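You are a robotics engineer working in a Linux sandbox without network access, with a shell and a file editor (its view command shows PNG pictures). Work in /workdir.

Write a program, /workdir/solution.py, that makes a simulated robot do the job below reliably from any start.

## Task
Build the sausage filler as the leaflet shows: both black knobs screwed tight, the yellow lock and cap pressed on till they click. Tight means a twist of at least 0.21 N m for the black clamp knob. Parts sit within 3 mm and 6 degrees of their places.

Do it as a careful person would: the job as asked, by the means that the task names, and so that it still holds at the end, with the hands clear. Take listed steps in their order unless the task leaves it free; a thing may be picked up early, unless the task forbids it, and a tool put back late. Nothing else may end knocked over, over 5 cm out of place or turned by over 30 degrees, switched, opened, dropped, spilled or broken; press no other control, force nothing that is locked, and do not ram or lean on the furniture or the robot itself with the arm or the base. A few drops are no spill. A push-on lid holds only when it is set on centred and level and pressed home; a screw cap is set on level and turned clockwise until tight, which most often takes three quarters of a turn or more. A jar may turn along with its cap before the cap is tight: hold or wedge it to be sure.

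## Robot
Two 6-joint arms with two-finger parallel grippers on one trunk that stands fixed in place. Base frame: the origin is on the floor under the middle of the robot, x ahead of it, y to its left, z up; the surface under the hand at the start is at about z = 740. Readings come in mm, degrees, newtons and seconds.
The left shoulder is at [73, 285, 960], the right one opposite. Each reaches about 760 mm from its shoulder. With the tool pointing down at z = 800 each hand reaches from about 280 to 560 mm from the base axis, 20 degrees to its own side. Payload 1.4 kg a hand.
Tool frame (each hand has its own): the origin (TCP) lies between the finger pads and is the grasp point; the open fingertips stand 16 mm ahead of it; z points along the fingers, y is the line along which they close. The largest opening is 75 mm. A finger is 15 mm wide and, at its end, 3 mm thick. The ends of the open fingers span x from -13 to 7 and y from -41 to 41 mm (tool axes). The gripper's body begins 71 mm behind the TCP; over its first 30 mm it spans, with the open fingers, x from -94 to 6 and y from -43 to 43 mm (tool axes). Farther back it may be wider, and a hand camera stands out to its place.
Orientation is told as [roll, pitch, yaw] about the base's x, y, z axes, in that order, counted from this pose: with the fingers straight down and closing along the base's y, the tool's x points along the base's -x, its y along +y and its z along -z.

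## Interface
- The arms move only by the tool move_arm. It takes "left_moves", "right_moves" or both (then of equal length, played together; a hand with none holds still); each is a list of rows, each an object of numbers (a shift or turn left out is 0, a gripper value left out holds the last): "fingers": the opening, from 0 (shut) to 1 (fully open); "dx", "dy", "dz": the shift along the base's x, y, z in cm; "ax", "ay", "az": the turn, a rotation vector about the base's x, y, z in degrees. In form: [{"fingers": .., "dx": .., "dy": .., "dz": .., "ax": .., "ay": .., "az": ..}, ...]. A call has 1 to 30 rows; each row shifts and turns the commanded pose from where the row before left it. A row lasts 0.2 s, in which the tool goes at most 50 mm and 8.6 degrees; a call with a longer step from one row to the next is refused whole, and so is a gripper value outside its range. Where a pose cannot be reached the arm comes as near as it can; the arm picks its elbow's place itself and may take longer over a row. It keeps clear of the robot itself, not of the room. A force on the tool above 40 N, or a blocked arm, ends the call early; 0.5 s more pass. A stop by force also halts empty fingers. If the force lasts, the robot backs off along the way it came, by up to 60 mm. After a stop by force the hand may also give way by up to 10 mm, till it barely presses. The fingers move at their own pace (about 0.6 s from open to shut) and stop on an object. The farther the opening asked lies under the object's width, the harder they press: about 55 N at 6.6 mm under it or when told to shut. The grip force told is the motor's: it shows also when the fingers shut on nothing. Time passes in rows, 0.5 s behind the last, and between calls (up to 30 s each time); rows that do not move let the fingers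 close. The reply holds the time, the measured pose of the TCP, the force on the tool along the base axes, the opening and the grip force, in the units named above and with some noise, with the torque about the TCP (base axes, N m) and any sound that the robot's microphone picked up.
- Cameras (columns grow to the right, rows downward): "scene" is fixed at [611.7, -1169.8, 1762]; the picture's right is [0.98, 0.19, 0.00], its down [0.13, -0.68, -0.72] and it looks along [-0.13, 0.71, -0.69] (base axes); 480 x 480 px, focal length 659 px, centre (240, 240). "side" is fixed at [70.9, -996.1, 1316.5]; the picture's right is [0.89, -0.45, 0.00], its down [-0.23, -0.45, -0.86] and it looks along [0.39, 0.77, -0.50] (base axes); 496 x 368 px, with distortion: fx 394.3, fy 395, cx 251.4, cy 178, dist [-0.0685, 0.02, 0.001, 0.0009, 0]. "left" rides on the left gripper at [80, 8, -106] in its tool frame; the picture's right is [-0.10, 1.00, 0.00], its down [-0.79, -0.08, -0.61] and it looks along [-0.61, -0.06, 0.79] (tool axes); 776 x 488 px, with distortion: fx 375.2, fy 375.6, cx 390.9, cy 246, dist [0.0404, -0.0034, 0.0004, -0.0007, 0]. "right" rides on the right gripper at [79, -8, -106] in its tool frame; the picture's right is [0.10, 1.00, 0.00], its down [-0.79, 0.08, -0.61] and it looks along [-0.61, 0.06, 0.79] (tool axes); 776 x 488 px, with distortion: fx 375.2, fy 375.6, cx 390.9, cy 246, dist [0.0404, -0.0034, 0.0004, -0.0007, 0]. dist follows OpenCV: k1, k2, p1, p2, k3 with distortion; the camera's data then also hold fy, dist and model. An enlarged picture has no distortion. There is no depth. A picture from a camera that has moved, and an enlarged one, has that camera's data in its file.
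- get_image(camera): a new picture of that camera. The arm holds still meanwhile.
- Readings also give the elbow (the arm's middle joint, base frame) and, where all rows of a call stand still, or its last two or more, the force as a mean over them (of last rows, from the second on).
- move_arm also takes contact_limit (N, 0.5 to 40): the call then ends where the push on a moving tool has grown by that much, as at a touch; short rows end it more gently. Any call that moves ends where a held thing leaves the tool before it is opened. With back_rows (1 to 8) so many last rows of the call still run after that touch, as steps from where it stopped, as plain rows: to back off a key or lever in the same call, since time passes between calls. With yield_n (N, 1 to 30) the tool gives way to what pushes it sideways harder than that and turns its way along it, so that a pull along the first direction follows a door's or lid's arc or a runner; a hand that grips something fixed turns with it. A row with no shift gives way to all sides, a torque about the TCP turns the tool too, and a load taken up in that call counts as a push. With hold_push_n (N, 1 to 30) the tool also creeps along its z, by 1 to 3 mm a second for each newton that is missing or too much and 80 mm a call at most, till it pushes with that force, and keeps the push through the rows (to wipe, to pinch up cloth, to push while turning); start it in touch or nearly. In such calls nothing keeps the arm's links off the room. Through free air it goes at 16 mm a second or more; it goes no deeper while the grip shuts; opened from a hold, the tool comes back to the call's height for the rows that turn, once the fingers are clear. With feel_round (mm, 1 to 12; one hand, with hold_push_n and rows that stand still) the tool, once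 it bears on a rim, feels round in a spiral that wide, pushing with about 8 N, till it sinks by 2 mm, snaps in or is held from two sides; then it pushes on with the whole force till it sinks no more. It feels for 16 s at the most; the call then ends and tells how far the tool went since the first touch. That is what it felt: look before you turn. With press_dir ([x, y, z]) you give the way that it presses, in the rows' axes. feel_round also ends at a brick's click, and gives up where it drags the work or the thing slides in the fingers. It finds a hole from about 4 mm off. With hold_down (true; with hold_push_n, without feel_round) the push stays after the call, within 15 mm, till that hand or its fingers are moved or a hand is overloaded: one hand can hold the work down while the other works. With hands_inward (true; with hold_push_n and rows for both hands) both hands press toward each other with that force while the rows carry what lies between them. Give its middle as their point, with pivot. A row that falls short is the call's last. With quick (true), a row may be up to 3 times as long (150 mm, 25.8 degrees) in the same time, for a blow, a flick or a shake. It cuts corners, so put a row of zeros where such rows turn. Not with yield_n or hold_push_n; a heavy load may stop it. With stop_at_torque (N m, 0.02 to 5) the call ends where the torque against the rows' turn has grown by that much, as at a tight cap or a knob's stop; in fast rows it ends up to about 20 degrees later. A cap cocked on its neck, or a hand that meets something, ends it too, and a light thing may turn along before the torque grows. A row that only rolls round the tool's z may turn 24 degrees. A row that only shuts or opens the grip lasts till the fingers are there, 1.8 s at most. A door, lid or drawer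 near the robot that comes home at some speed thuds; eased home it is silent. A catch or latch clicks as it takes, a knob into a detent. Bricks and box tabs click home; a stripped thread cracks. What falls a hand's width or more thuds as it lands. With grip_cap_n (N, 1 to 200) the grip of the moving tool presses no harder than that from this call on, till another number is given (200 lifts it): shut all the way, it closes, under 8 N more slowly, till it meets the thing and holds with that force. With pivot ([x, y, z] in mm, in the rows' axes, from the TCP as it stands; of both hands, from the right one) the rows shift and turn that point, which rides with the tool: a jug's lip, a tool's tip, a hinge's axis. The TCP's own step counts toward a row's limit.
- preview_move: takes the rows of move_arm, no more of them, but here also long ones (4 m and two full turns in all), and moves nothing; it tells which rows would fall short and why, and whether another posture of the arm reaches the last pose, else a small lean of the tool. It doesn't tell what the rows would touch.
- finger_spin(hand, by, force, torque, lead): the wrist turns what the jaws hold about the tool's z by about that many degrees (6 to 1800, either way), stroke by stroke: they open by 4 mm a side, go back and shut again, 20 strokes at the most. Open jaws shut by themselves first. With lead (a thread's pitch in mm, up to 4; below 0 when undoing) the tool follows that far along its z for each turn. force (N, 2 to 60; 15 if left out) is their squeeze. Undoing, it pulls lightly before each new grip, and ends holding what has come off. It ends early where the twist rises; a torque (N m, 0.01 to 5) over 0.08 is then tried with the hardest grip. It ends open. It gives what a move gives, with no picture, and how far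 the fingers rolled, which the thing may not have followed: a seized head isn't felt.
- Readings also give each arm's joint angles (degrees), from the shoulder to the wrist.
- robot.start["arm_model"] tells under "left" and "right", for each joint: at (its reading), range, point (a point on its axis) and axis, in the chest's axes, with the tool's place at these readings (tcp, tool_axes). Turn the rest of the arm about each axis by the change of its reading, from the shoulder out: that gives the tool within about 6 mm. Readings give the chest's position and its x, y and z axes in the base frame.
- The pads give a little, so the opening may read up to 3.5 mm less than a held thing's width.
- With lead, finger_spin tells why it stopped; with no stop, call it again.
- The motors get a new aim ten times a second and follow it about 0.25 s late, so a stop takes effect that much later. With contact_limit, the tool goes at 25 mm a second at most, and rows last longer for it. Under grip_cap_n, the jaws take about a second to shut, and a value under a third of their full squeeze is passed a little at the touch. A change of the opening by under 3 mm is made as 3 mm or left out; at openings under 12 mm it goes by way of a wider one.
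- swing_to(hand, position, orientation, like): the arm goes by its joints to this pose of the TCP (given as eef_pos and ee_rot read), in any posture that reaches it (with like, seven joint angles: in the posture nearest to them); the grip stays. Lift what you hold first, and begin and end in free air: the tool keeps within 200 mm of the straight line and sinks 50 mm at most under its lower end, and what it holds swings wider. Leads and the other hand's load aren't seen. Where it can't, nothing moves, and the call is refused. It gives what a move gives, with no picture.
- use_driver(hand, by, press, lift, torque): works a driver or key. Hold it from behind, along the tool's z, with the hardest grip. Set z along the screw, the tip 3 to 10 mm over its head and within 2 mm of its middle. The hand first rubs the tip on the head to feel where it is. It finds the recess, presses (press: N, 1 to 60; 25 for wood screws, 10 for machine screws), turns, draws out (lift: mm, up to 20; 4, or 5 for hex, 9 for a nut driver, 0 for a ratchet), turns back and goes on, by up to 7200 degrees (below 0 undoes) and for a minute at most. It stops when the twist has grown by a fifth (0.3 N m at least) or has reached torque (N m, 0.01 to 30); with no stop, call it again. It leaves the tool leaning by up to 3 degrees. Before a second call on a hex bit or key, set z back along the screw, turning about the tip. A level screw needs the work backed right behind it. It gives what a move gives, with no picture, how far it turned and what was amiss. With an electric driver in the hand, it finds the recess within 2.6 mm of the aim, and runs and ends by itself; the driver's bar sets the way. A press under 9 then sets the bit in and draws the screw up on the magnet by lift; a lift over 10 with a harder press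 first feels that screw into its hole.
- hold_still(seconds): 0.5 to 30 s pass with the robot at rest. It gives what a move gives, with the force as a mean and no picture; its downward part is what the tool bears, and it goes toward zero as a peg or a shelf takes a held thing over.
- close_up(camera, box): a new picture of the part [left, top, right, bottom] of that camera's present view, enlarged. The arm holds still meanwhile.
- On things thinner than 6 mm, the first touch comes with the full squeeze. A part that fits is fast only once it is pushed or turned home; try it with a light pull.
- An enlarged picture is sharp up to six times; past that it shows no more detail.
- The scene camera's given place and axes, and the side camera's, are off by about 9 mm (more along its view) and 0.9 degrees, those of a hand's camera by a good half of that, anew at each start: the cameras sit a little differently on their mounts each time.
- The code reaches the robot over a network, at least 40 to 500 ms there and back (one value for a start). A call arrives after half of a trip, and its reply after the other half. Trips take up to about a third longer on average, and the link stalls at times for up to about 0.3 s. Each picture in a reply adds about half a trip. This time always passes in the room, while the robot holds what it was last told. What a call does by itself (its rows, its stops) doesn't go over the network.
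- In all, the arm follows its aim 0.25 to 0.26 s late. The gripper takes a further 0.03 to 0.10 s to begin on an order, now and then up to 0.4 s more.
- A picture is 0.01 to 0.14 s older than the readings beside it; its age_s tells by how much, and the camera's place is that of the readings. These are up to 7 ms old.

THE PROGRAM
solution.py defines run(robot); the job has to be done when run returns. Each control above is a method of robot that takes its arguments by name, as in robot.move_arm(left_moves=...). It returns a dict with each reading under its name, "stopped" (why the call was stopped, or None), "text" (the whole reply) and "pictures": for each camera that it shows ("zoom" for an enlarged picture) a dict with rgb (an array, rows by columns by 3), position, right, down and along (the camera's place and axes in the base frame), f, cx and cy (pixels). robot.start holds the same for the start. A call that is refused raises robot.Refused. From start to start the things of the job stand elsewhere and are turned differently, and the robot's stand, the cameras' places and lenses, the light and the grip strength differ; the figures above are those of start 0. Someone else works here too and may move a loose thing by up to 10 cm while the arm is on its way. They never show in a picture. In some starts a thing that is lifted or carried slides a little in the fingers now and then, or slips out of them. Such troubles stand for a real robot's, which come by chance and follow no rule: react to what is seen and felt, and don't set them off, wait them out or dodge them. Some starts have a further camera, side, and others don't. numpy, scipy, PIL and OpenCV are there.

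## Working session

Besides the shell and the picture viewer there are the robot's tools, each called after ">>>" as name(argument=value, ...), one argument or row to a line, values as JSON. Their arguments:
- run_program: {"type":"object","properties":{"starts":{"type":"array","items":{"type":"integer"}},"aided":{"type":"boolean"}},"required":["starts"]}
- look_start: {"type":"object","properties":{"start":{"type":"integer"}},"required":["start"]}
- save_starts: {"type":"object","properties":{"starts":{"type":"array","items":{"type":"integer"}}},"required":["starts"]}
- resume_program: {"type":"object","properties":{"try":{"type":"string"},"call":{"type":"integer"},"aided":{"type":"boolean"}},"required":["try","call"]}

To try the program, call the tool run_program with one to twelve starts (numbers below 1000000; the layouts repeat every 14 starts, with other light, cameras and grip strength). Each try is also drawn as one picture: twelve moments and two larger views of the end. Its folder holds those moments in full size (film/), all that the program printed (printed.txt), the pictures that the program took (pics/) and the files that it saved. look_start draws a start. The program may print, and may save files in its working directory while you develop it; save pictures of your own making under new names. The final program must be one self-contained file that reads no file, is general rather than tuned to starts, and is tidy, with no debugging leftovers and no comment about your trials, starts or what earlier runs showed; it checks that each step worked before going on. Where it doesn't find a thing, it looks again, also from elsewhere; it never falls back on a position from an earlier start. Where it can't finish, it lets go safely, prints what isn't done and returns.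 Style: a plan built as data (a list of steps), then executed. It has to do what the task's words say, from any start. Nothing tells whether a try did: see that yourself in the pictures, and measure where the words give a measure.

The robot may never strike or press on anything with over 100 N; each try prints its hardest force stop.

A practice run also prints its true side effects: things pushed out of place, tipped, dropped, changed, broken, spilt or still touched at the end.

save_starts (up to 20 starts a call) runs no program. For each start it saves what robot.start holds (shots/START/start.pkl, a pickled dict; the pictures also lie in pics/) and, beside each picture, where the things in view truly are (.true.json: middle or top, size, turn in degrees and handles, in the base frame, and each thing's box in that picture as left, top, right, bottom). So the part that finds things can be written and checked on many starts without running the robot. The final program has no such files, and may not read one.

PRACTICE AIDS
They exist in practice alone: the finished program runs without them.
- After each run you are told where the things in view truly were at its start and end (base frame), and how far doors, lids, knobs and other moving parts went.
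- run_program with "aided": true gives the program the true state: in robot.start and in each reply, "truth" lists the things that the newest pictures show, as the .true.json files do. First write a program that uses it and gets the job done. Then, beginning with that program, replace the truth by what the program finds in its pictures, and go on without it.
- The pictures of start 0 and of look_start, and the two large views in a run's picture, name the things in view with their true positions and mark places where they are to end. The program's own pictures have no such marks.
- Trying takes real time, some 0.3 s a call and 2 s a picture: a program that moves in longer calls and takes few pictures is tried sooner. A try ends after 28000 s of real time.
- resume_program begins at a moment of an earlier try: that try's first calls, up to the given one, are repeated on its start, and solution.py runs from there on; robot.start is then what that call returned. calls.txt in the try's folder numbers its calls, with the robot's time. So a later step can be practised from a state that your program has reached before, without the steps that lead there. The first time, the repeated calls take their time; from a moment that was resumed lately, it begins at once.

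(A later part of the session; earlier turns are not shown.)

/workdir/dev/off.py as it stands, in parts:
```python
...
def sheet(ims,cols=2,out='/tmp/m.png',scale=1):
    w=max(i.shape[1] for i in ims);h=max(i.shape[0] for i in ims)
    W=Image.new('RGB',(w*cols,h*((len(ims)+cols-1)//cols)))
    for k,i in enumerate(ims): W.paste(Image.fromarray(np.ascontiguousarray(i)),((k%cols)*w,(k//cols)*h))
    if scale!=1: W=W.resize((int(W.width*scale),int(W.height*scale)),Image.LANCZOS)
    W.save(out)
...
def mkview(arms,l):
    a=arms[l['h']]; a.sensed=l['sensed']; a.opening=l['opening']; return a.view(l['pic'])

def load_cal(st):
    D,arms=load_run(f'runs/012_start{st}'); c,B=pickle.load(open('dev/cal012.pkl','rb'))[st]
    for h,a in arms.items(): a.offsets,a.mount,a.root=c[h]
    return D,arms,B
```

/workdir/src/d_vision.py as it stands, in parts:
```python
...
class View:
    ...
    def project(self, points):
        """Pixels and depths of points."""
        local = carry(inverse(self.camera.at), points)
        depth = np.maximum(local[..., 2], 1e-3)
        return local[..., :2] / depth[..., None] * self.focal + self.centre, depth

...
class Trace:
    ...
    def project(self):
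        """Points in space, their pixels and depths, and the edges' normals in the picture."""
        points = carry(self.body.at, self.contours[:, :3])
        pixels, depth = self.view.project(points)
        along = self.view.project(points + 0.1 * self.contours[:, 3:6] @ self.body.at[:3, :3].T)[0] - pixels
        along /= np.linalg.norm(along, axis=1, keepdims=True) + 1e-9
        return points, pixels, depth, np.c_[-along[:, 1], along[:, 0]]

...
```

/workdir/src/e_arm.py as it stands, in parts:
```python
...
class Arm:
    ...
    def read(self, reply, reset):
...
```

```bash
cd /workdir && cat src/e_arm.py src/f_calibration.py
```

```text
# ---------------------------------------------------------------- the arms

SHOULDER = np.array([60.0, 300.0, 960.0])
REACH_OUT, UPPER_ARM, FOREARM, WRIST, ELBOW_BEND = 20.0, 264.0, 252.2, 74.1, 13.76
TOOL = np.array([44.0, 0.0, 166.2])
LOWEST = np.array([-148.0, -88.0, 2.0, -88.0, 2.0, -118.0])
HIGHEST = np.array([173.0, 118.0, 175.0, 88.0, 178.0, 118.0])
PLAY = np.array([0.35, 0.9, 0.75, 0.55, 0.6, 0.52])
BACKLASH = np.array([0.16, 0.07, 0.02, 0.02, 0.05, 0.06])
FINGERS_DOWN = np.diag([-1.0, 1.0, -1.0, 1.0])
OTHER_FINGER = np.diag([1.0, -1.0, 1.0, 1.0])
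WIDEST = 75.0


def turns(axis, angles):
    i, j = ((1, 2), (2, 0), (0, 1))[axis]
    angles = np.radians(angles)
    out = np.zeros(np.shape(angles) + (3, 3))
    out[..., axis, axis] = 1
    out[..., i, i] = out[..., j, j] = np.cos(angles)
    out[..., j, i] = np.sin(angles)
    out[..., i, j] = -out[..., j, i]
    return out


def chain(side, joints):
    """The tool's poses, and the places of the shoulder, the elbow and the two wrist joints."""
    q = np.moveaxis(np.asarray(joints, float), -1, 0)
    swing = turns(2, -side * q[0])
    shoulder = SHOULDER * (1, side, 1) + REACH_OUT * swing[..., 0]
    elbow = shoulder + UPPER_ARM * (swing @ turns(1, q[1]))[..., 2]
    wrist = elbow + FOREARM * (swing @ turns(1, q[1] + q[2] - ELBOW_BEND))[..., 2]
    pitch = swing @ turns(1, q[1] + q[2] + q[3])
    knuckle = wrist + WRIST * pitch[..., 2]
    tool = np.zeros(q.shape[1:] + (4, 4))
    tool[..., :3, :3] = pitch @ turns(0, side * (90 - q[4])) @ turns(2, -side * q[5])
    tool[..., :3, 3] = knuckle + tool[..., :3, :3] @ TOOL
    tool[..., 3, 3] = 1
    return tool, np.stack([shoulder, elbow, wrist, knuckle], -2)


def solve(side, tools):
    """The joint angles that give the tool's poses; NaN where they are out of reach."""
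    tools = np.asarray(tools, float)
    knuckle = tools[..., :3, 3] - tools[..., :3, :3] @ TOOL - SHOULDER * (1, side, 1)
    swing = np.degrees(np.arctan2(knuckle[..., 1], knuckle[..., 0]))
    rest = turns(2, -swing) @ tools[..., :3, :3]
    pitch = np.degrees(np.arctan2(rest[..., 0, 2], rest[..., 2, 2])) % 360
    rest = turns(1, -pitch) @ rest
    sway = np.degrees(np.arctan2(-rest[..., 1, 2], rest[..., 2, 2]))
    spin = np.degrees(np.arctan2(-rest[..., 0, 1], rest[..., 0, 0]))
    out = np.hypot(knuckle[..., 0], knuckle[..., 1]) - REACH_OUT - WRIST * np.sin(np.radians(pitch))
    up = knuckle[..., 2] - WRIST * np.cos(np.radians(pitch))
    cosine = (out ** 2 + up ** 2 - UPPER_ARM ** 2 - FOREARM ** 2) / (2 * UPPER_ARM * FOREARM)
    bend = np.arccos(np.where(np.abs(cosine) <= 1, cosine, np.nan))
    lift = np.degrees(np.arctan2(out, up) - np.arctan2(FOREARM * np.sin(bend), UPPER_ARM + FOREARM * np.cos(bend)))
    elbow = np.degrees(bend) + ELBOW_BEND
    return np.stack([-side * swing, lift, elbow, pitch - lift - elbow, 90 - side * sway, -side * spin], -1)


def headroom(joints):
    """How many degrees the joints keep from their limits and from a stretched elbow."""
    lowest = np.maximum(LOWEST, (-80, -88, ELBOW_BEND + 8, -88, 12, -118))
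    highest = np.minimum(HIGHEST, (100, 118, 175, 88, 168, 118))
    return np.nan_to_num(np.minimum(joints - lowest, highest - joints).min(-1), nan=-90)


def hand_at(position, heading=0.0, tilt=0.0):
    """A tool pose with the camera looking along the heading and the fingers tilted that way."""
    return shift(*position) @ turn("z", heading) @ turn("y", -tilt) @ FINGERS_DOWN


class Arm:
    """What is known of one arm. Its joints' readings are off by the offsets and lag their aim by the play."""

    def __init__(self, name, start):
        self.name, self.side = name, 1 if name == "left" else -1
        self.offsets, self.root = np.zeros(6), np.eye(4)
        self.rising, self.falling = PLAY.copy(), -PLAY
        self.held, self.grip = None, None
        self.aim = None
        self.read(start, True)
        self.mount = inverse(chain(self.side, self.reading)[0]) @ camera_pose(start["pictures"][name])
        self.seen_mount = self.mount

    def read(self, reply, reset):
        rotation = Rotation.from_euler("xyz", reply[self.name + "_ee_rot"], degrees=True).as_matrix()
        self.reading = solve(self.side, pose(rotation, reply[self.name + "_eef_pos"]) @ FINGERS_DOWN)
        if np.isnan(self.reading).any():
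            self.reading = np.delete(np.array(reply[self.name + "_joint angles"], float), 2)
        if reset:
            self.aim = self.reading.copy()
        self.opening = float(reply[self.name + "_gripper_width"])
        self.force = np.array(reply[self.name + "_force"], float)
        self.torque = np.array(reply[self.name + "_ft_torque"], float)
        self.sensed = self.reading + BACKLASH * np.clip((self.reading - self.aim) / (0.7 * PLAY), -1, 1)
        if self.held is not None:
            self.held.at = self.tool @ self.grip

    @property
    def joints(self):
        return self.sensed + self.offsets

    @property
    def tool(self):
        return self.tools(self.joints)

    def tools(self, joints):
        return self.root @ chain(self.side, joints)[0]

    def solve(self, tools):
        return solve(self.side, inverse(self.root) @ tools)

    @property
    def shoulder(self):
        return SHOULDER * (1, self.side, 1)

    def hand(self, tool=None, opening=None):
        """The fingers and the palm as bodies."""
        tool = self.tool if tool is None else tool
        gap = shift(0, (self.opening if opening is None else opening) / 2)
        return [Body(BLADE, tool @ gap), Body(BLADE, tool @ OTHER_FINGER @ gap), Body(PALM, tool)]

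    def view(self, picture):
        view = View(picture, Body(None, self.tool @ self.mount))
        view.arm, view.sensed = self, self.sensed
        view.screen(self.hand())
        return view

    def aims(self, path, dead=0.06):
        """The aims that draw the joints along a path of true joint angles in spite of their friction."""
        moves = np.diff(np.vstack([self.joints, path]), axis=0)
        lead, done, out = self.aim + self.offsets - self.joints, np.zeros(6), []
        for joints, move in zip(path, moves):
            done = np.where(done * move < 0, 0, done) + move
            lead = np.where(done > dead, self.rising + BACKLASH, np.where(done < -dead, self.falling - BACKLASH, lead))
            out.append(joints - self.offsets + lead)
        return np.array(out)

    def rows(self, aims):
        tools = chain(self.side, np.vstack([self.aim, aims]))[0]
        steps = [between(a, b) * (0.1, 0.1, 0.1, 1, 1, 1) for a, b in zip(tools, tools[1:])]
        return [dict(zip(("dx", "dy", "dz", "ax", "ay", "az"), step.tolist())) for step in steps]


def paced(side, paths, pace):
    """Spreads joint paths of equal length over rows, with a soft start and end; pace is in mm a row."""
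    costs = []
    for arm_side, path in zip(side, paths):
        tools = chain(arm_side, path)[0]
        steps = np.array([between(a, b) for a, b in zip(tools, tools[1:])])
        costs += [np.linalg.norm(steps[:, :3], axis=1), 6.5 * np.linalg.norm(steps[:, 3:], axis=1),
                  5.0 * np.abs(np.diff(path, axis=0)).max(1)]
    covered = np.r_[0, np.cumsum(np.max(costs, 0) + 1e-9)]
    count = int(np.ceil(covered[-1] / pace))
    speeds = np.r_[0.35, 0.7, np.ones(count - 2), 0.7, 0.35] if count > 2 else np.ones(max(count, 1))
    marks = np.cumsum(speeds) / speeds.sum() * covered[-1]
    return [np.stack([np.interp(marks, covered, column) for column in path.T], 1) for path in paths]


def joined(*corners):
    """A fine path through joint angles."""
    parts = [np.linspace(a, b, int(np.abs(b - a).max() / 2) + 2)[1:] for a, b in zip(corners, corners[1:])]
    return np.vstack([corners[0], *parts])


# ---------------------------------------------------------------- calibration

def fit_mount(arm, pictures):
    """Finds where the camera sits on the hand from pictures of the open fingers. Gives the edges' support."""
    camera = Body(None, arm.mount, (4, 4, 8, 0.6, 0.6, 0.6))
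    views = [View(picture, camera) for picture in pictures]
    gap = shift(0, arm.opening / 2)
    fingers = [Body(FINGER, gap), Body(FINGER, OTHER_FINGER @ gap)]
    for view in views:
        view.tone = np.minimum(view.tone, view.grey - 0.25)
    tries = []
    for depth in (-14, -7, 0, 7, 14):
        camera.at = arm.mount @ shift(z=depth)
        tries.append((min(fit(views, fingers, reaches=(9, 5, 2.5, 1)))[0], camera.at))
    support, mount = max(tries, key=lambda item: item[0])
    if support > 0.45:
        arm.mount = arm.seen_mount = mount
    return support


def sight_base(view, guess, yaws=range(0, 180, 10), reach=80):
    """Finds the base in one view whatever the camera's error. Gives the support and the camera's pose on the base."""
    red = hue_mask(view, "red").astype(np.uint8)
    sharp, flat = copy.copy(view), copy.copy(view)
    flat.tone = cv2.GaussianBlur(np.dstack([cv2.morphologyEx(red, cv2.MORPH_CLOSE, np.ones((3, 3)))] * 3)
                                 .astype(np.float32), (0, 0), 1.5)
    found = scan(flat, ROUGH_BASE, red, [shift(z=TABLE) @ turn("z", yaw) for yaw in yaws], guess, reach, 5.0)
    base, tries = Body(BASE, np.eye(4)), [(0, None)]

    def polish(camera):
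        sharp.camera = Body(None, camera, (20, 20, 20, 4, 4, 4))
        support, count = fit([sharp], [base], reaches=(6, 3, 3, 1.5, 0.7))[0]
        tries.append((support * (count > 150), sharp.camera.at))
        return max(tries, key=lambda item: item[0])

    best = tries[0]
    for (_, at), flip in itertools.product(found[:6], (0, 180)):
        if best[0] < 0.8 or flip:
            flat.camera = Body(None, inverse(at @ turn("z", flip)) @ view.camera.at, (20, 20, 20, 4, 4, 4))
            fit([flat], [Body(ROUGH_BASE, base.at)], reaches=(24, 14, 14, 7, 3))
            best = polish(flat.camera.at)
        if best[0] >= 0.8 and flip:
            break
    for _ in range(14):
        if 0 < best[0] < 0.82:
            best = polish(nudged(shift(z=60), CHANCE.normal(0, (2, 2, 4, 1.5, 1.5, 1.5))) @ shift(z=-60) @ best[1])
    return best


ERROR_SPREAD = np.array([0.5, 0.5, 0.4, 3, 2, 3] + [0.3] * 6 + [2.5, 4, 1.2, 0.35, 0.35, 1e-3])


def arm_model(arm, errors):
    """The joints' offsets, the camera's mount and the root's pose for errors given in units of their spread."""
    offsets, tweak, slip = (errors * ERROR_SPREAD).reshape(3, 6)
    usual = solve(arm.side, hand_at((400, 250 * arm.side, 800)))
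    root = chain(arm.side, np.array([usual, usual + offsets]))[0][:, :3, 3]
    return offsets, nudged(np.eye(4), tweak) @ arm.seen_mount, nudged(shift(*root[0]), slip) @ shift(*-root[1])


def calibrate(arms, rounds):
    """Fits the arms' errors to rounds of sightings (arm, its joints, its camera's pose on the base).

    The base stands still within a round. Gives its pose in the last one, and each sighting's miss there.
    """
    count, middle = len(ERROR_SPREAD) * len(arms), np.array([0, 0, 60.0])
    sightings = [sighting for sightings in rounds for sighting in sightings]
    turn_of = np.repeat(np.arange(len(rounds)), [len(sightings) for sightings in rounds])
    joints = np.array([sensed for _, sensed, _ in sightings])
    backwards = np.array([inverse(camera) for _, _, camera in sightings])

    def bases(x):
        found = np.zeros_like(backwards)
        for arm, errors in zip(arms, x[:count].reshape(len(arms), -1)):
            offsets, mount, root = arm_model(arm, errors)
            own = [sighting[0] is arm for sighting in sightings]
            found[own] = root @ chain(arm.side, joints[own] + offsets)[0] @ mount @ backwards[own]
        return found

    def misses(x):
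        places = np.array([turn("z", -yaw) @ shift(-px, -py, -TABLE) for px, py, yaw in x[count:].reshape(-1, 3)])
        seen = places[turn_of] @ bases(x)
        spins = Rotation.from_matrix(seen[:, :3, :3]).as_rotvec(degrees=True)
        return np.c_[(seen[:, :3, :3] @ middle + seen[:, :3, 3] - middle) / 0.55, spins / 0.16]

    x = np.zeros(count)
    for base in bases(x)[np.searchsorted(turn_of, np.arange(len(rounds)))]:
        x = np.r_[x, base[:2, 3], bearing(base[:, 0])]
    for loss in ("soft_l1", "cauchy"):
        x = least_squares(lambda x: np.r_[x[:count], misses(x).ravel()], x, loss=loss, f_scale=3, max_nfev=20).x
    for arm, errors in zip(arms, x[:count].reshape(len(arms), -1)):
        arm.offsets, arm.mount, arm.root = arm_model(arm, errors)
    return shift(*x[-3:-1], TABLE) @ turn("z", x[-1]), np.abs(misses(x)[-len(rounds[-1]):]).max(1)
```

```bash
cd /workdir && cat dev/off.py dev/t2.py dev/e7.py
```

```text
# offline helpers
import glob, json, pickle, os, sys, time
for f in sorted(glob.glob('/workdir/src/[a-y]_*.py')): exec(compile(open(f).read(),f,'exec'))
np.set_printoptions(precision=2, suppress=True, linewidth=170)
from PIL import Image
def loadpic(stem):
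    p=json.load(open(stem+'.json')); p['rgb']=np.array(Image.open(stem+'.png').convert('RGB')); return p
def overlay(view,bodies,others=(),scale=1,rot=True,gain=1.0,box=None):
    im=cv2.resize(np.clip((np.exp(view.tone)-25)*float(gain),0,255).astype(np.uint8),None,fx=scale,fy=scale,interpolation=cv2.INTER_CUBIC)
    for b in bodies:
        t=Trace(view,b,(*bodies,*others))
        if len(t.contours)==0: continue
        for u,v in (t.project()[1]+0.5)*scale-0.5: cv2.circle(im,(int(u*16),int(v*16)),16,(0,255,0),-1,cv2.LINE_AA,4)
    if box is not None: im=im[int(box[1]*scale):int(box[3]*scale),int(box[0]*scale):int(box[2]*scale)]
    return im[::-1,::-1] if rot else im
def sheet(ims,cols=2,out='/tmp/m.png',scale=1):
    w=max(i.shape[1] for i in ims);h=max(i.shape[0] for i in ims)
    W=Image.new('RGB',(w*cols,h*((len(ims)+cols-1)//cols)))
    for k,i in enumerate(ims): W.paste(Image.fromarray(np.ascontiguousarray(i)),((k%cols)*w,(k//cols)*h))
    if scale!=1: W=W.resize((int(W.width*scale),int(W.height*scale)),Image.LANCZOS)
    W.save(out)
def dimfit(make,d,keys,pairs,free,reaches=(2,1,0.6,0.4),others=()):
    """pairs: list of (view, body); all bodies get shape make(d); free: bodies with slack"""
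    from scipy.optimize import least_squares
    for reach in reaches:
        sh=make(d); tr=[]
        for v,b in pairs:
            b.shape=sh; t=Trace(v,b,(b,*others)); t.eye=carry(inverse(b.at),v.eye); allc=sh.contours(t.eye)
            t.mask=v.sees(carry(b.at,allc[:,:3]),(b,*others))
            if t.mask.sum()<4: continue
            t.search(reach); _,miss,_,w=t.misfit(0.5*reach); _,px,_,n=t.project()
            t.n=n; t.e=px+n*(miss*t.scale)[:,None]; t.w=np.sqrt(w); tr.append(t)
        a0=[b.at for b in free]; x0=np.array([d[k] for k in keys],float); nf=6*len(free)
        sl=np.concatenate([b.slack for b in free])
        def res(x):
            for i,b in enumerate(free): b.at=nudged(a0[i],x[6*i:6*i+6])
            dd=dict(d); dd.update(zip(keys,x[nf:])); s=make(dd); r=[0.3*x[:nf]/sl,0.05*(x[nf:]-x0)]
            for t in tr:
                c=s.contours(t.eye)
                if len(c)!=len(t.mask): r.append(np.zeros(len(t.w))); continue
                c=c[t.mask]
                r.append(t.w*((t.view.project(carry(t.body.at,c[:,:3]))[0]-t.e)*t.n).sum(1))
            return np.concatenate(r)
        s=least_squares(res,np.r_[np.zeros(nf),x0],loss='soft_l1',f_scale=0.7,diff_step=None,max_nfev=8); r=res(s.x)
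        d.update(zip(keys,s.x[nf:].tolist()))
    for v,b in pairs: b.shape=make(d)
    print({k:round(d[k],2) for k in keys},'rms px %.2f'%np.sqrt(np.mean(r**2)))

def load_run(path):
    D=pickle.load(open(path+'/log.pkl','rb')); arms={}
    for l in D['log']:
        if l['h'] not in arms:
            a=arms[l['h']]=Arm.__new__(Arm); a.name=l['h']; a.side=1 if l['h']=='left' else -1; a.offsets=np.zeros(6); a.root=np.eye(4); a.mount=a.seen_mount=l['mount']; a.opening=l['opening']; a.held=None
    return D,arms
def mkview(arms,l):
    a=arms[l['h']]; a.sensed=l['sensed']; a.opening=l['opening']; return a.view(l['pic'])

def load_cal(st):
    D,arms=load_run(f'runs/012_start{st}'); c,B=pickle.load(open('dev/cal012.pkl','rb'))[st]
    for h,a in arms.items(): a.offsets,a.mount,a.root=c[h]
    return D,arms,B
exec(open('dev/off.py').read())
out={}; SS={}
for st in (0,1,2,5,6,7,10,12):
    D,arms=load_run(f'runs/012_start{st}'); t0=time.process_time()
    T=[t for t in D['truth'] if t['name']=='sausage filler base'][0]
    for a in arms.values():
        m0=a.mount; s=fit_mount(a,[l['pic'] for l in D['log'] if l['h']==a.name and l['kind']=='survey'][:3]); print(a.name,round(s,2),between(np.eye(4),inverse(m0)@a.mount),end=' ')
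    t1=time.process_time(); S=[]
    for l in D['log']:
        if l['kind']=='base':
            v=mkview(arms,l); s,c=sight_base(v,np.array(T['centre'][:2])+(15,-15)); S.append((s,v.arm,v.sensed,c))
    print('\n',st,np.array([s[0] for s in S]),'t %.1f %.1f'%(t1-t0,time.process_time()-t1))
    S=[s[1:] for s in sorted(S,key=lambda s:-s[0]) if s[0]>.74]; SS[st]=[(a.name,q,c,a.seen_mount) for a,q,c in S],T
    t1=time.process_time(); B,m=calibrate(list(arms.values()),[S]); print('  ',m,(B@shift(0,-5))[:2,3]-T['centre'][:2],round(wrap(bearing(B[:,0])-T['yaw']),2),[a.offsets for a in arms.values()],'t %.1f'%(time.process_time()-t1))
    out[st]=({h:(a.offsets,a.mount,a.root) for h,a in arms.items()},B)
pickle.dump(out,open('dev/cal012.pkl','wb'))
pickle.dump(SS,open('dev/sight012.pkl','wb'))
import pickle
def run(robot):
    arms={h:Arm(h,robot.start) for h in ('left','right')}; log=[]; moves=[]
    def send(aims,hold=0):
        rows={a.name+'_moves':a.rows(x)+[{}]*hold for a,x in aims.items()}
        n=len(next(iter(rows.values())))
        for i in range(0,n,30): r=robot.move_arm(**{k:v[i:i+30] for k,v in rows.items()})
        bad='commanded pose is now' in r['text'] or r['stopped']
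        if bad: print(r['text'][-300:])
        for a,x in aims.items(): a.aim=x[-1]
        for a in arms.values(): a.read(r,bad)
    def go(T,hold=1):
        A=list(T); n=max(len(joined(a.joints,T[a])) for a in A)
        P=paced([a.side for a in A],[np.linspace(a.joints,T[a],n) for a in A],35)
        send({a:a.aims(p) for a,p in zip(A,P)},hold)
    def ring(a,b,r,z,t): return solve(a.side,hand_at(a.shoulder*(1,1,0)+(r*np.cos(np.radians(b)),r*np.sin(np.radians(b)),z),b,t))
    def rec(a,kind,pic,**k): log.append(dict(h=a.name,kind=kind,pic=pic,sensed=a.sensed,reading=a.reading,aim=a.aim,opening=a.opening,mount=a.mount,**k))
    T={}
    def tr(r):
        for t in r.get('truth') or []: T[t['name'],tuple(t['centre'])]=t
    tr(robot.start)
    for b,r,z,t in ((0,200,990,-6),(-45,200,990,-6),(-35,410,990,10),(0,410,990,10),(35,410,990,10),(45,200,990,-6)):
        go({a:ring(a,b,r,z,t) for a in arms.values()})
        for a in arms.values():
            rep=robot.get_image(camera=a.name); tr(rep); rec(a,'survey',rep['pictures'][a.name])
    go({a:ring(a,0,200,990,-6) for a in arms.values()})
    B=[np.r_[t['centre'][:2],790] for t in T.values() if t['name']=='sausage filler base'][0]
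    def zoom(a,X,size):
        c=carry(inverse(a.tool@a.mount),X); u,v=390.9+375.2*c[0]/c[2],246+375.6*c[1]/c[2]; z=float(np.clip(488/(size*375/c[2]),1,6))
        w,h=388/z,244/z; u=float(np.clip(u,w,776-w)); v=float(np.clip(v,h,488-h))
        return robot.close_up(camera=a.name,box=[u-w,v-h,u+w,v+h])['pictures']['zoom']
    rng=np.random.default_rng(0)
    def looks(a,X,dist):
        C=[]
        for i in range(3000):
            R=hand_at((0,0,0),rng.uniform(-110,110),rng.uniform(-45,25))@turn('x',rng.uniform(-25,25))
            ray=a.mount[:3,:3]@(0,-0.3,1); ray/=norm(ray)
            C.append(pose(R[:3,:3],X-R[:3,:3]@(a.mount[:3,3]+rng.uniform(*dist)*ray)))
        C=np.array(C); q=solve(a.side,C)
        ok=(headroom(q)>10)&(C[:,2,3]>990)&(C[:,0,3]>250)&(C[:,0,3]<560)&(C[:,1,3]*a.side>-90)&(carry(np.eye(4),[c[:3,:3]@(-94,0,-52)+c[:3,3] for c in C])[:,2]>985)
        return q[ok]
    def safe(a,q):
        t=chain(a.side,np.linspace(a.joints,q,9))[0]; return t[:,2,3].min()>972
    for a in arms.values():
        o=arms['left' if a.side<0 else 'right']; go({o:ring(o,o.side*25,200,990,-6)})
        Q=looks(a,B,(280,560)); used=[a.joints]
        for i in range(4):
            if not len(Q): break
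            d=np.min([np.linalg.norm((Q-u)*(1,1,.5,1,1.5,.7),axis=1) for u in used],0)
            for k in np.argsort(-d)[:200]:
                if safe(a,Q[k]):
                    go({a:Q[k]}); used.append(Q[k]); rec(a,'base',zoom(a,B,260)); break
        for t in T.values():
            X=np.array(t['centre'],float)
            if t['name'] in('sausage filler base',) or (X[1]*a.side<0) or t['name'] not in SEL: continue
            Q=looks(a,X,(280,520))
            if not len(Q): continue
            used=[]
            for i in range(2):
                eye=(chain(a.side,Q)[0]@a.mount)[:,:3,3]-X; dist=np.linalg.norm(eye,axis=1)
                d=-dist/600+(np.min([np.linalg.norm(eye/dist[:,None]-u,axis=1) for u in used],0) if used else 0)
                for k in np.argsort(-d)[:200]:
                    if safe(a,Q[k]):
                        go({a:Q[k]}); used.append(eye[k]/dist[k]); rec(a,'part',zoom(a,X,max(t['size'])*1.1+60),truth=t); break
        go({a:ring(a,a.side*25,200,990,-6)})
    pickle.dump(dict(log=log,truth=list(T.values())),open('log.pkl','wb'))
SEL=('filling nozzle','yellow nozzle lock','blue sealing ring','filler barrel','piston','red bridge','hand wheel','yellow spindle cap','black clamp knob','nylon washer')
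```

View /workdir/start0/pics/000_scene.png

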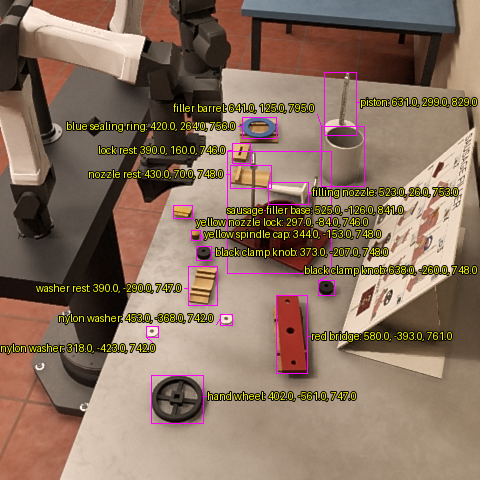

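```bash
cd /workdir && export OMP_NUM_THREADS=1 OPENBLAS_NUM_THREADS=1 && cat > dev/t5.py <<'EOF'
exec(open('dev/off.py').read())
name=sys.argv[1]; ims=[]
for st in (0,1,2,5,6,7,10,12):
    D,arms,B=load_cal(st)
    for l in D['log']:
        if l['kind']=='part' and l['truth']['name']==name:
            ims.append(l['pic']['rgb'][::-1,::-1][:,144:632])
            print(st,l['h'],l['truth'],round(l['pic']['f']))
sheet(ims[:16],4,scale=0.8)
EOF
python3 dev/t5.py 'filling nozzle'
```

```text
0 left {'name': 'filling nozzle', 'centre': [523.0, 26.0, 753.0], 'size': [36.0, 90.0, 36.0], 'yaw': -100.0, 'tilt': 7, 'foot_top_z': [730.0, 776.0]} 1105
0 left {'name': 'filling nozzle', 'centre': [523.0, 26.0, 753.0], 'size': [36.0, 90.0, 36.0], 'yaw': -100.0, 'tilt': 7, 'foot_top_z': [730.0, 776.0]} 1341
1 left {'name': 'filling nozzle', 'centre': [362.0, 250.0, 753.0], 'size': [36.0, 90.0, 36.0], 'yaw': -151.0, 'tilt': 7, 'foot_top_z': [730.0, 776.0]} 1095
1 left {'name': 'filling nozzle', 'centre': [362.0, 250.0, 753.0], 'size': [36.0, 90.0, 36.0], 'yaw': -151.0, 'tilt': 7, 'foot_top_z': [730.0, 776.0]} 1137
5 left {'name': 'filling nozzle', 'centre': [397.0, 20.0, 753.0], 'size': [36.0, 90.0, 36.0], 'yaw': 82.0, 'tilt': 7, 'foot_top_z': [730.0, 776.0]} 1125
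5 left {'name': 'filling nozzle', 'centre': [397.0, 20.0, 753.0], 'size': [36.0, 90.0, 36.0], 'yaw': 82.0, 'tilt': 7, 'foot_top_z': [730.0, 776.0]} 1223
6 right {'name': 'filling nozzle', 'centre': [304.0, -78.0, 753.0], 'size': [36.0, 90.0, 36.0], 'yaw': 175.0, 'tilt': 7, 'foot_top_z': [730.0, 776.0]} 1104
6 right {'name': 'filling nozzle', 'centre': [304.0, -78.0, 753.0], 'size': [36.0, 90.0, 36.0], 'yaw': 175.0, 'tilt': 7, 'foot_top_z': [730.0, 776.0]} 1107
7 left {'name': 'filling nozzle', 'centre': [627.0, 202.0, 753.0], 'size': [36.0, 90.0, 36.0], 'yaw': -56.0, 'tilt': 7, 'foot_top_z': [730.0, 776.0]} 1124
7 left {'name': 'filling nozzle', 'centre': [627.0, 202.0, 753.0], 'size': [36.0, 90.0, 36.0], 'yaw': -56.0, 'tilt': 7, 'foot_top_z': [730.0, 776.0]} 1319
10 left {'name': 'filling nozzle', 'centre': [671.0, 83.0, 753.0], 'size': [36.0, 90.0, 36.0], 'yaw': -144.0, 'tilt': 7, 'foot_top_z': [730.0, 776.0]} 1177
10 left {'name': 'filling nozzle', 'centre': [671.0, 83.0, 753.0], 'size': [36.0, 90.0, 36.0], 'yaw': -144.0, 'tilt': 7, 'foot_top_z': [730.0, 776.0]} 1512
12 right {'name': 'filling nozzle', 'centre': [713.0, -99.0, 753.0], 'size': [36.0, 90.0, 36.0], 'yaw': 99.0, 'tilt': 7, 'foot_top_z': [730.0, 776.0]} 1309
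12 right {'name': 'filling nozzle', 'centre': [713.0, -99.0, 753.0], 'size': [36.0, 90.0, 36.0], 'yaw': 99.0, 'tilt': 7, 'foot_top_z': [730.0, 776.0]} 1406
```

View /tmp/m.png

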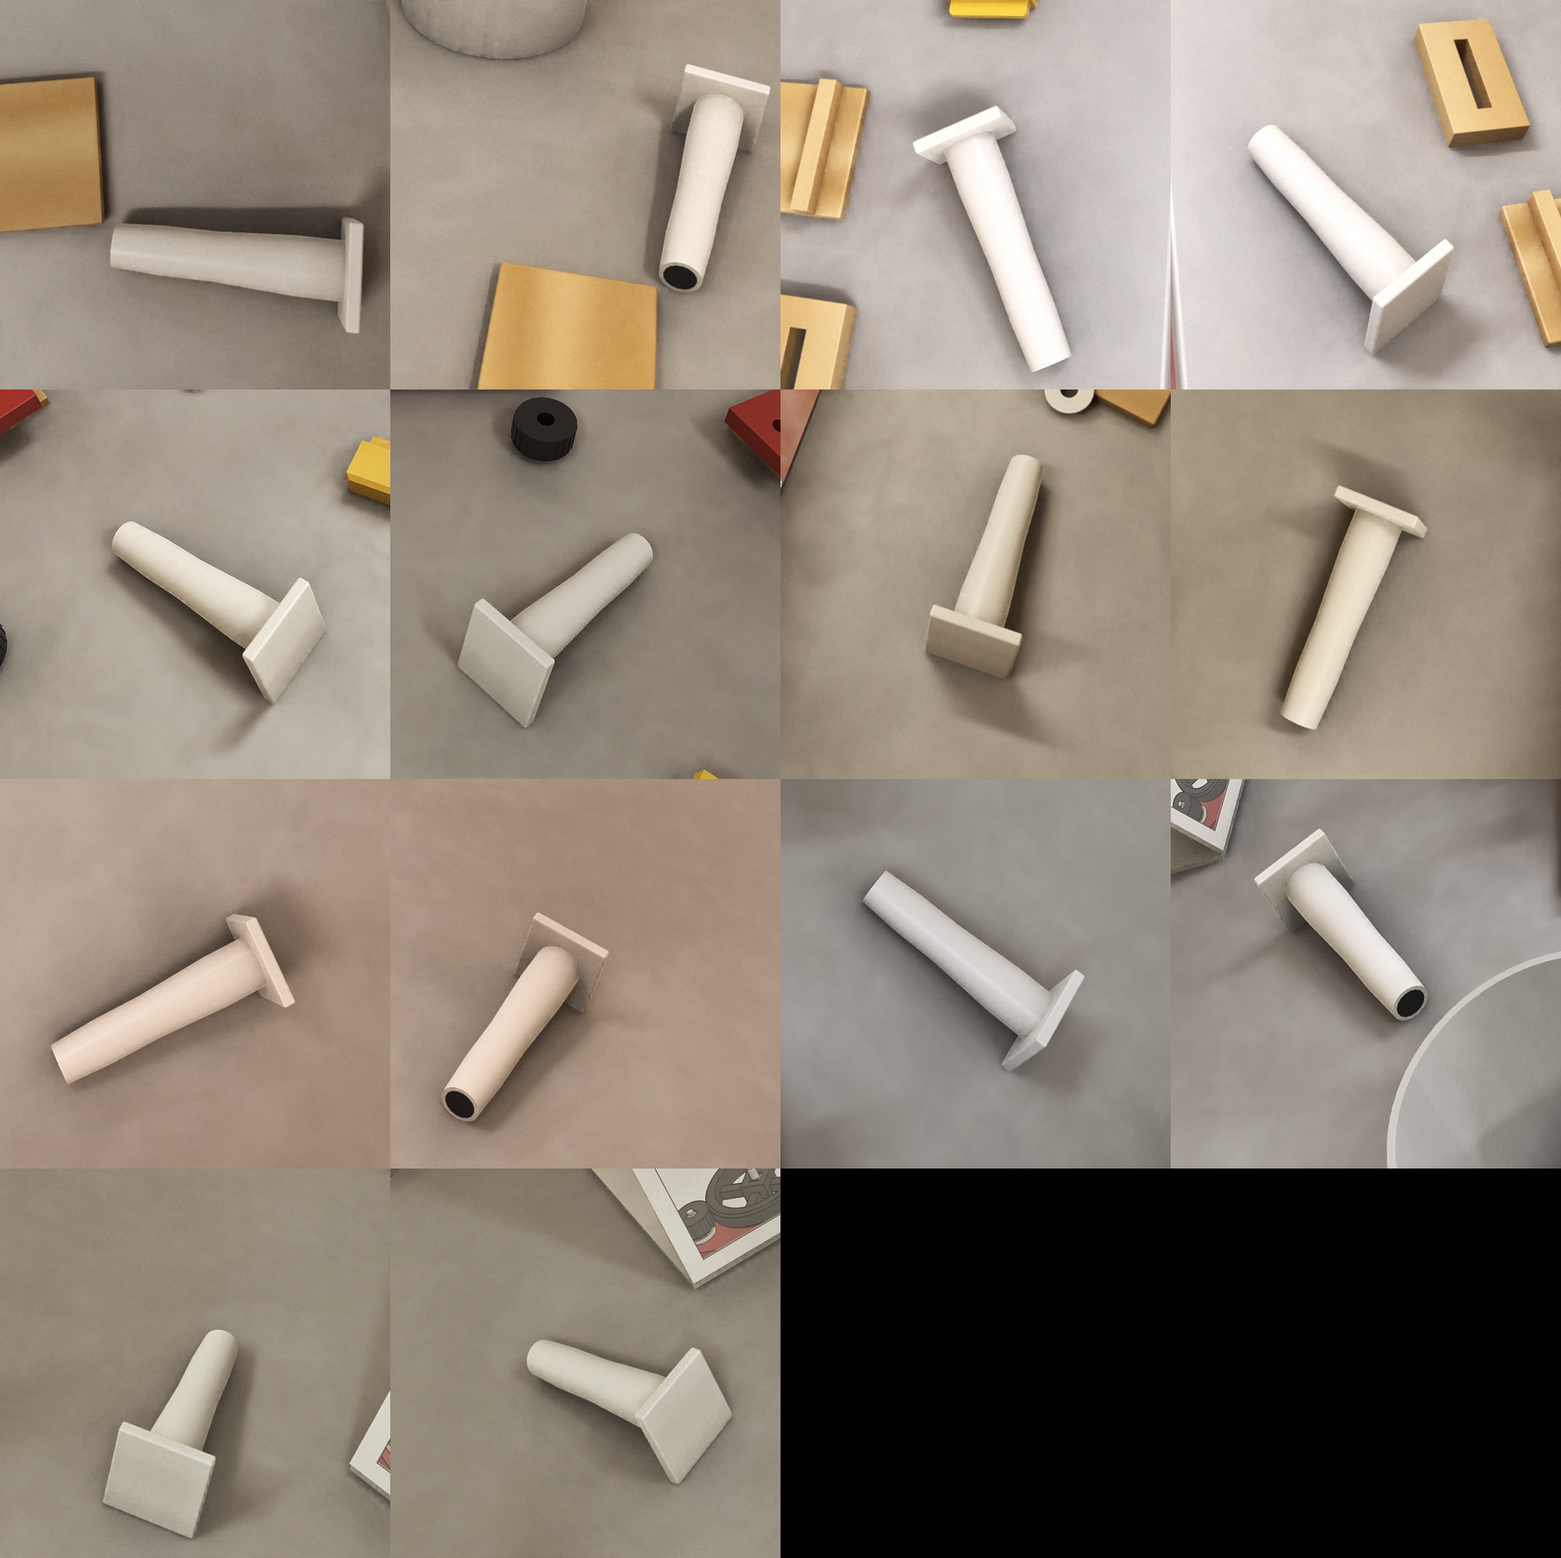

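```bash
cd /workdir && export OMP_NUM_THREADS=1 OPENBLAS_NUM_THREADS=1 && cat > dev/t5.py <<'EOF'
exec(open('dev/off.py').read())
ims=[]; L=[]
for st in (0,1,2,5,6,7,10,12):
    D,arms,B=load_cal(st)
    L+=[(st,arms,l) for l in D['log'] if l['kind']=='part']
for name,idx in (('yellow nozzle lock',(0,1,3,5,7,9)),('piston',(0,1,3)),('filler barrel',(0,3,5)),('hand wheel',(0,1,3)),('yellow spindle cap',(0,3,5)),('black clamp knob',(0,3,5)),('blue sealing ring',(0,3)),('nylon washer',(1,))):
    S=[x for x in L if x[2]['truth']['name']==name]; print(name,len(S))
    for i in idx:
        st,arms,l=S[i]; v=mkview(arms,l); t=l['truth']; (u,w),d=v.project(np.array(t['centre'],float)); h=max(t['size'])*0.72*v.focal[0]/d
        M=np.array([[-150/h,0,150+u*150/h],[0,-150/h,150+w*150/h]]); ims.append(cv2.warpAffine(l['pic']['rgb'],M,(300,300),flags=cv2.INTER_CUBIC)); print('  ',st,t['centre'],t['size'],t['yaw'],t.get('tilt'))
sheet(ims,6,scale=0.9)
EOF
python3 dev/t5.py
```

```text
yellow nozzle lock 16
   0 [297.0, -84.0, 746.0] [40.0, 13.0, 27.0] 175.0 90
   0 [297.0, -84.0, 746.0] [40.0, 13.0, 27.0] 175.0 90
   1 [385.0, 143.0, 746.0] [40.0, 13.0, 27.0] 2.0 90
   2 [379.0, 97.0, 746.0] [40.0, 13.0, 27.0] 86.0 90
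   5 [348.0, -65.0, 746.0] [40.0, 13.0, 27.0] -178.0 90
   6 [423.0, 220.0, 746.0] [40.0, 13.0, 27.0] -128.0 90
piston 16
   0 [631.0, 299.0, 829.0] [82.0, 82.0, 179.0] 65.0 0
   0 [631.0, 299.0, 829.0] [82.0, 82.0, 179.0] 65.0 0
   1 [603.0, 468.0, 829.0] [82.0, 82.0, 179.0] 171.0 0
filler barrel 16
   0 [641.0, 125.0, 795.0] [90.0, 90.0, 110.0] 160.0 0
   1 [711.0, 269.0, 795.0] [90.0, 90.0, 110.0] -87.0 0
   2 [675.0, -46.0, 795.0] [90.0, 90.0, 110.0] 122.0 0
hand wheel 16
   0 [402.0, -561.0, 747.0] [90.0, 90.0, 14.0] 2.0 0
   0 [402.0, -561.0, 747.0] [90.0, 90.0, 14.0] 2.0 0
   1 [462.0, -336.0, 747.0] [90.0, 90.0, 14.0] -156.0 0
yellow spindle cap 16
   0 [344.0, -153.0, 748.0] [18.0, 18.0, 17.0] -119.0 0
   1 [524.0, -224.0, 748.0] [18.0, 18.0, 17.0] -111.0 0
   2 [526.0, -366.0, 748.0] [18.0, 18.0, 17.0] -60.0 0
black clamp knob 28
   0 [373.0, -207.0, 748.0] [30.0, 30.0, 17.0] 1.0 0
   0 [638.0, -260.0, 748.0] [30.0, 30.0, 17.0] -173.0 0
   1 [409.0, -39.0, 748.0] [30.0, 30.0, 17.0] -16.0 0
blue sealing ring 14
   0 [420.0, 264.0, 756.0] [90.0, 90.0, 4.0] -80.0 0
   1 [472.0, 436.0, 756.0] [90.0, 90.0, 4.0] -92.0 0
nylon washer 30
   0 [453.0, -368.0, 742.0] [24.0, 24.0, 4.0] 61.0 0
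```

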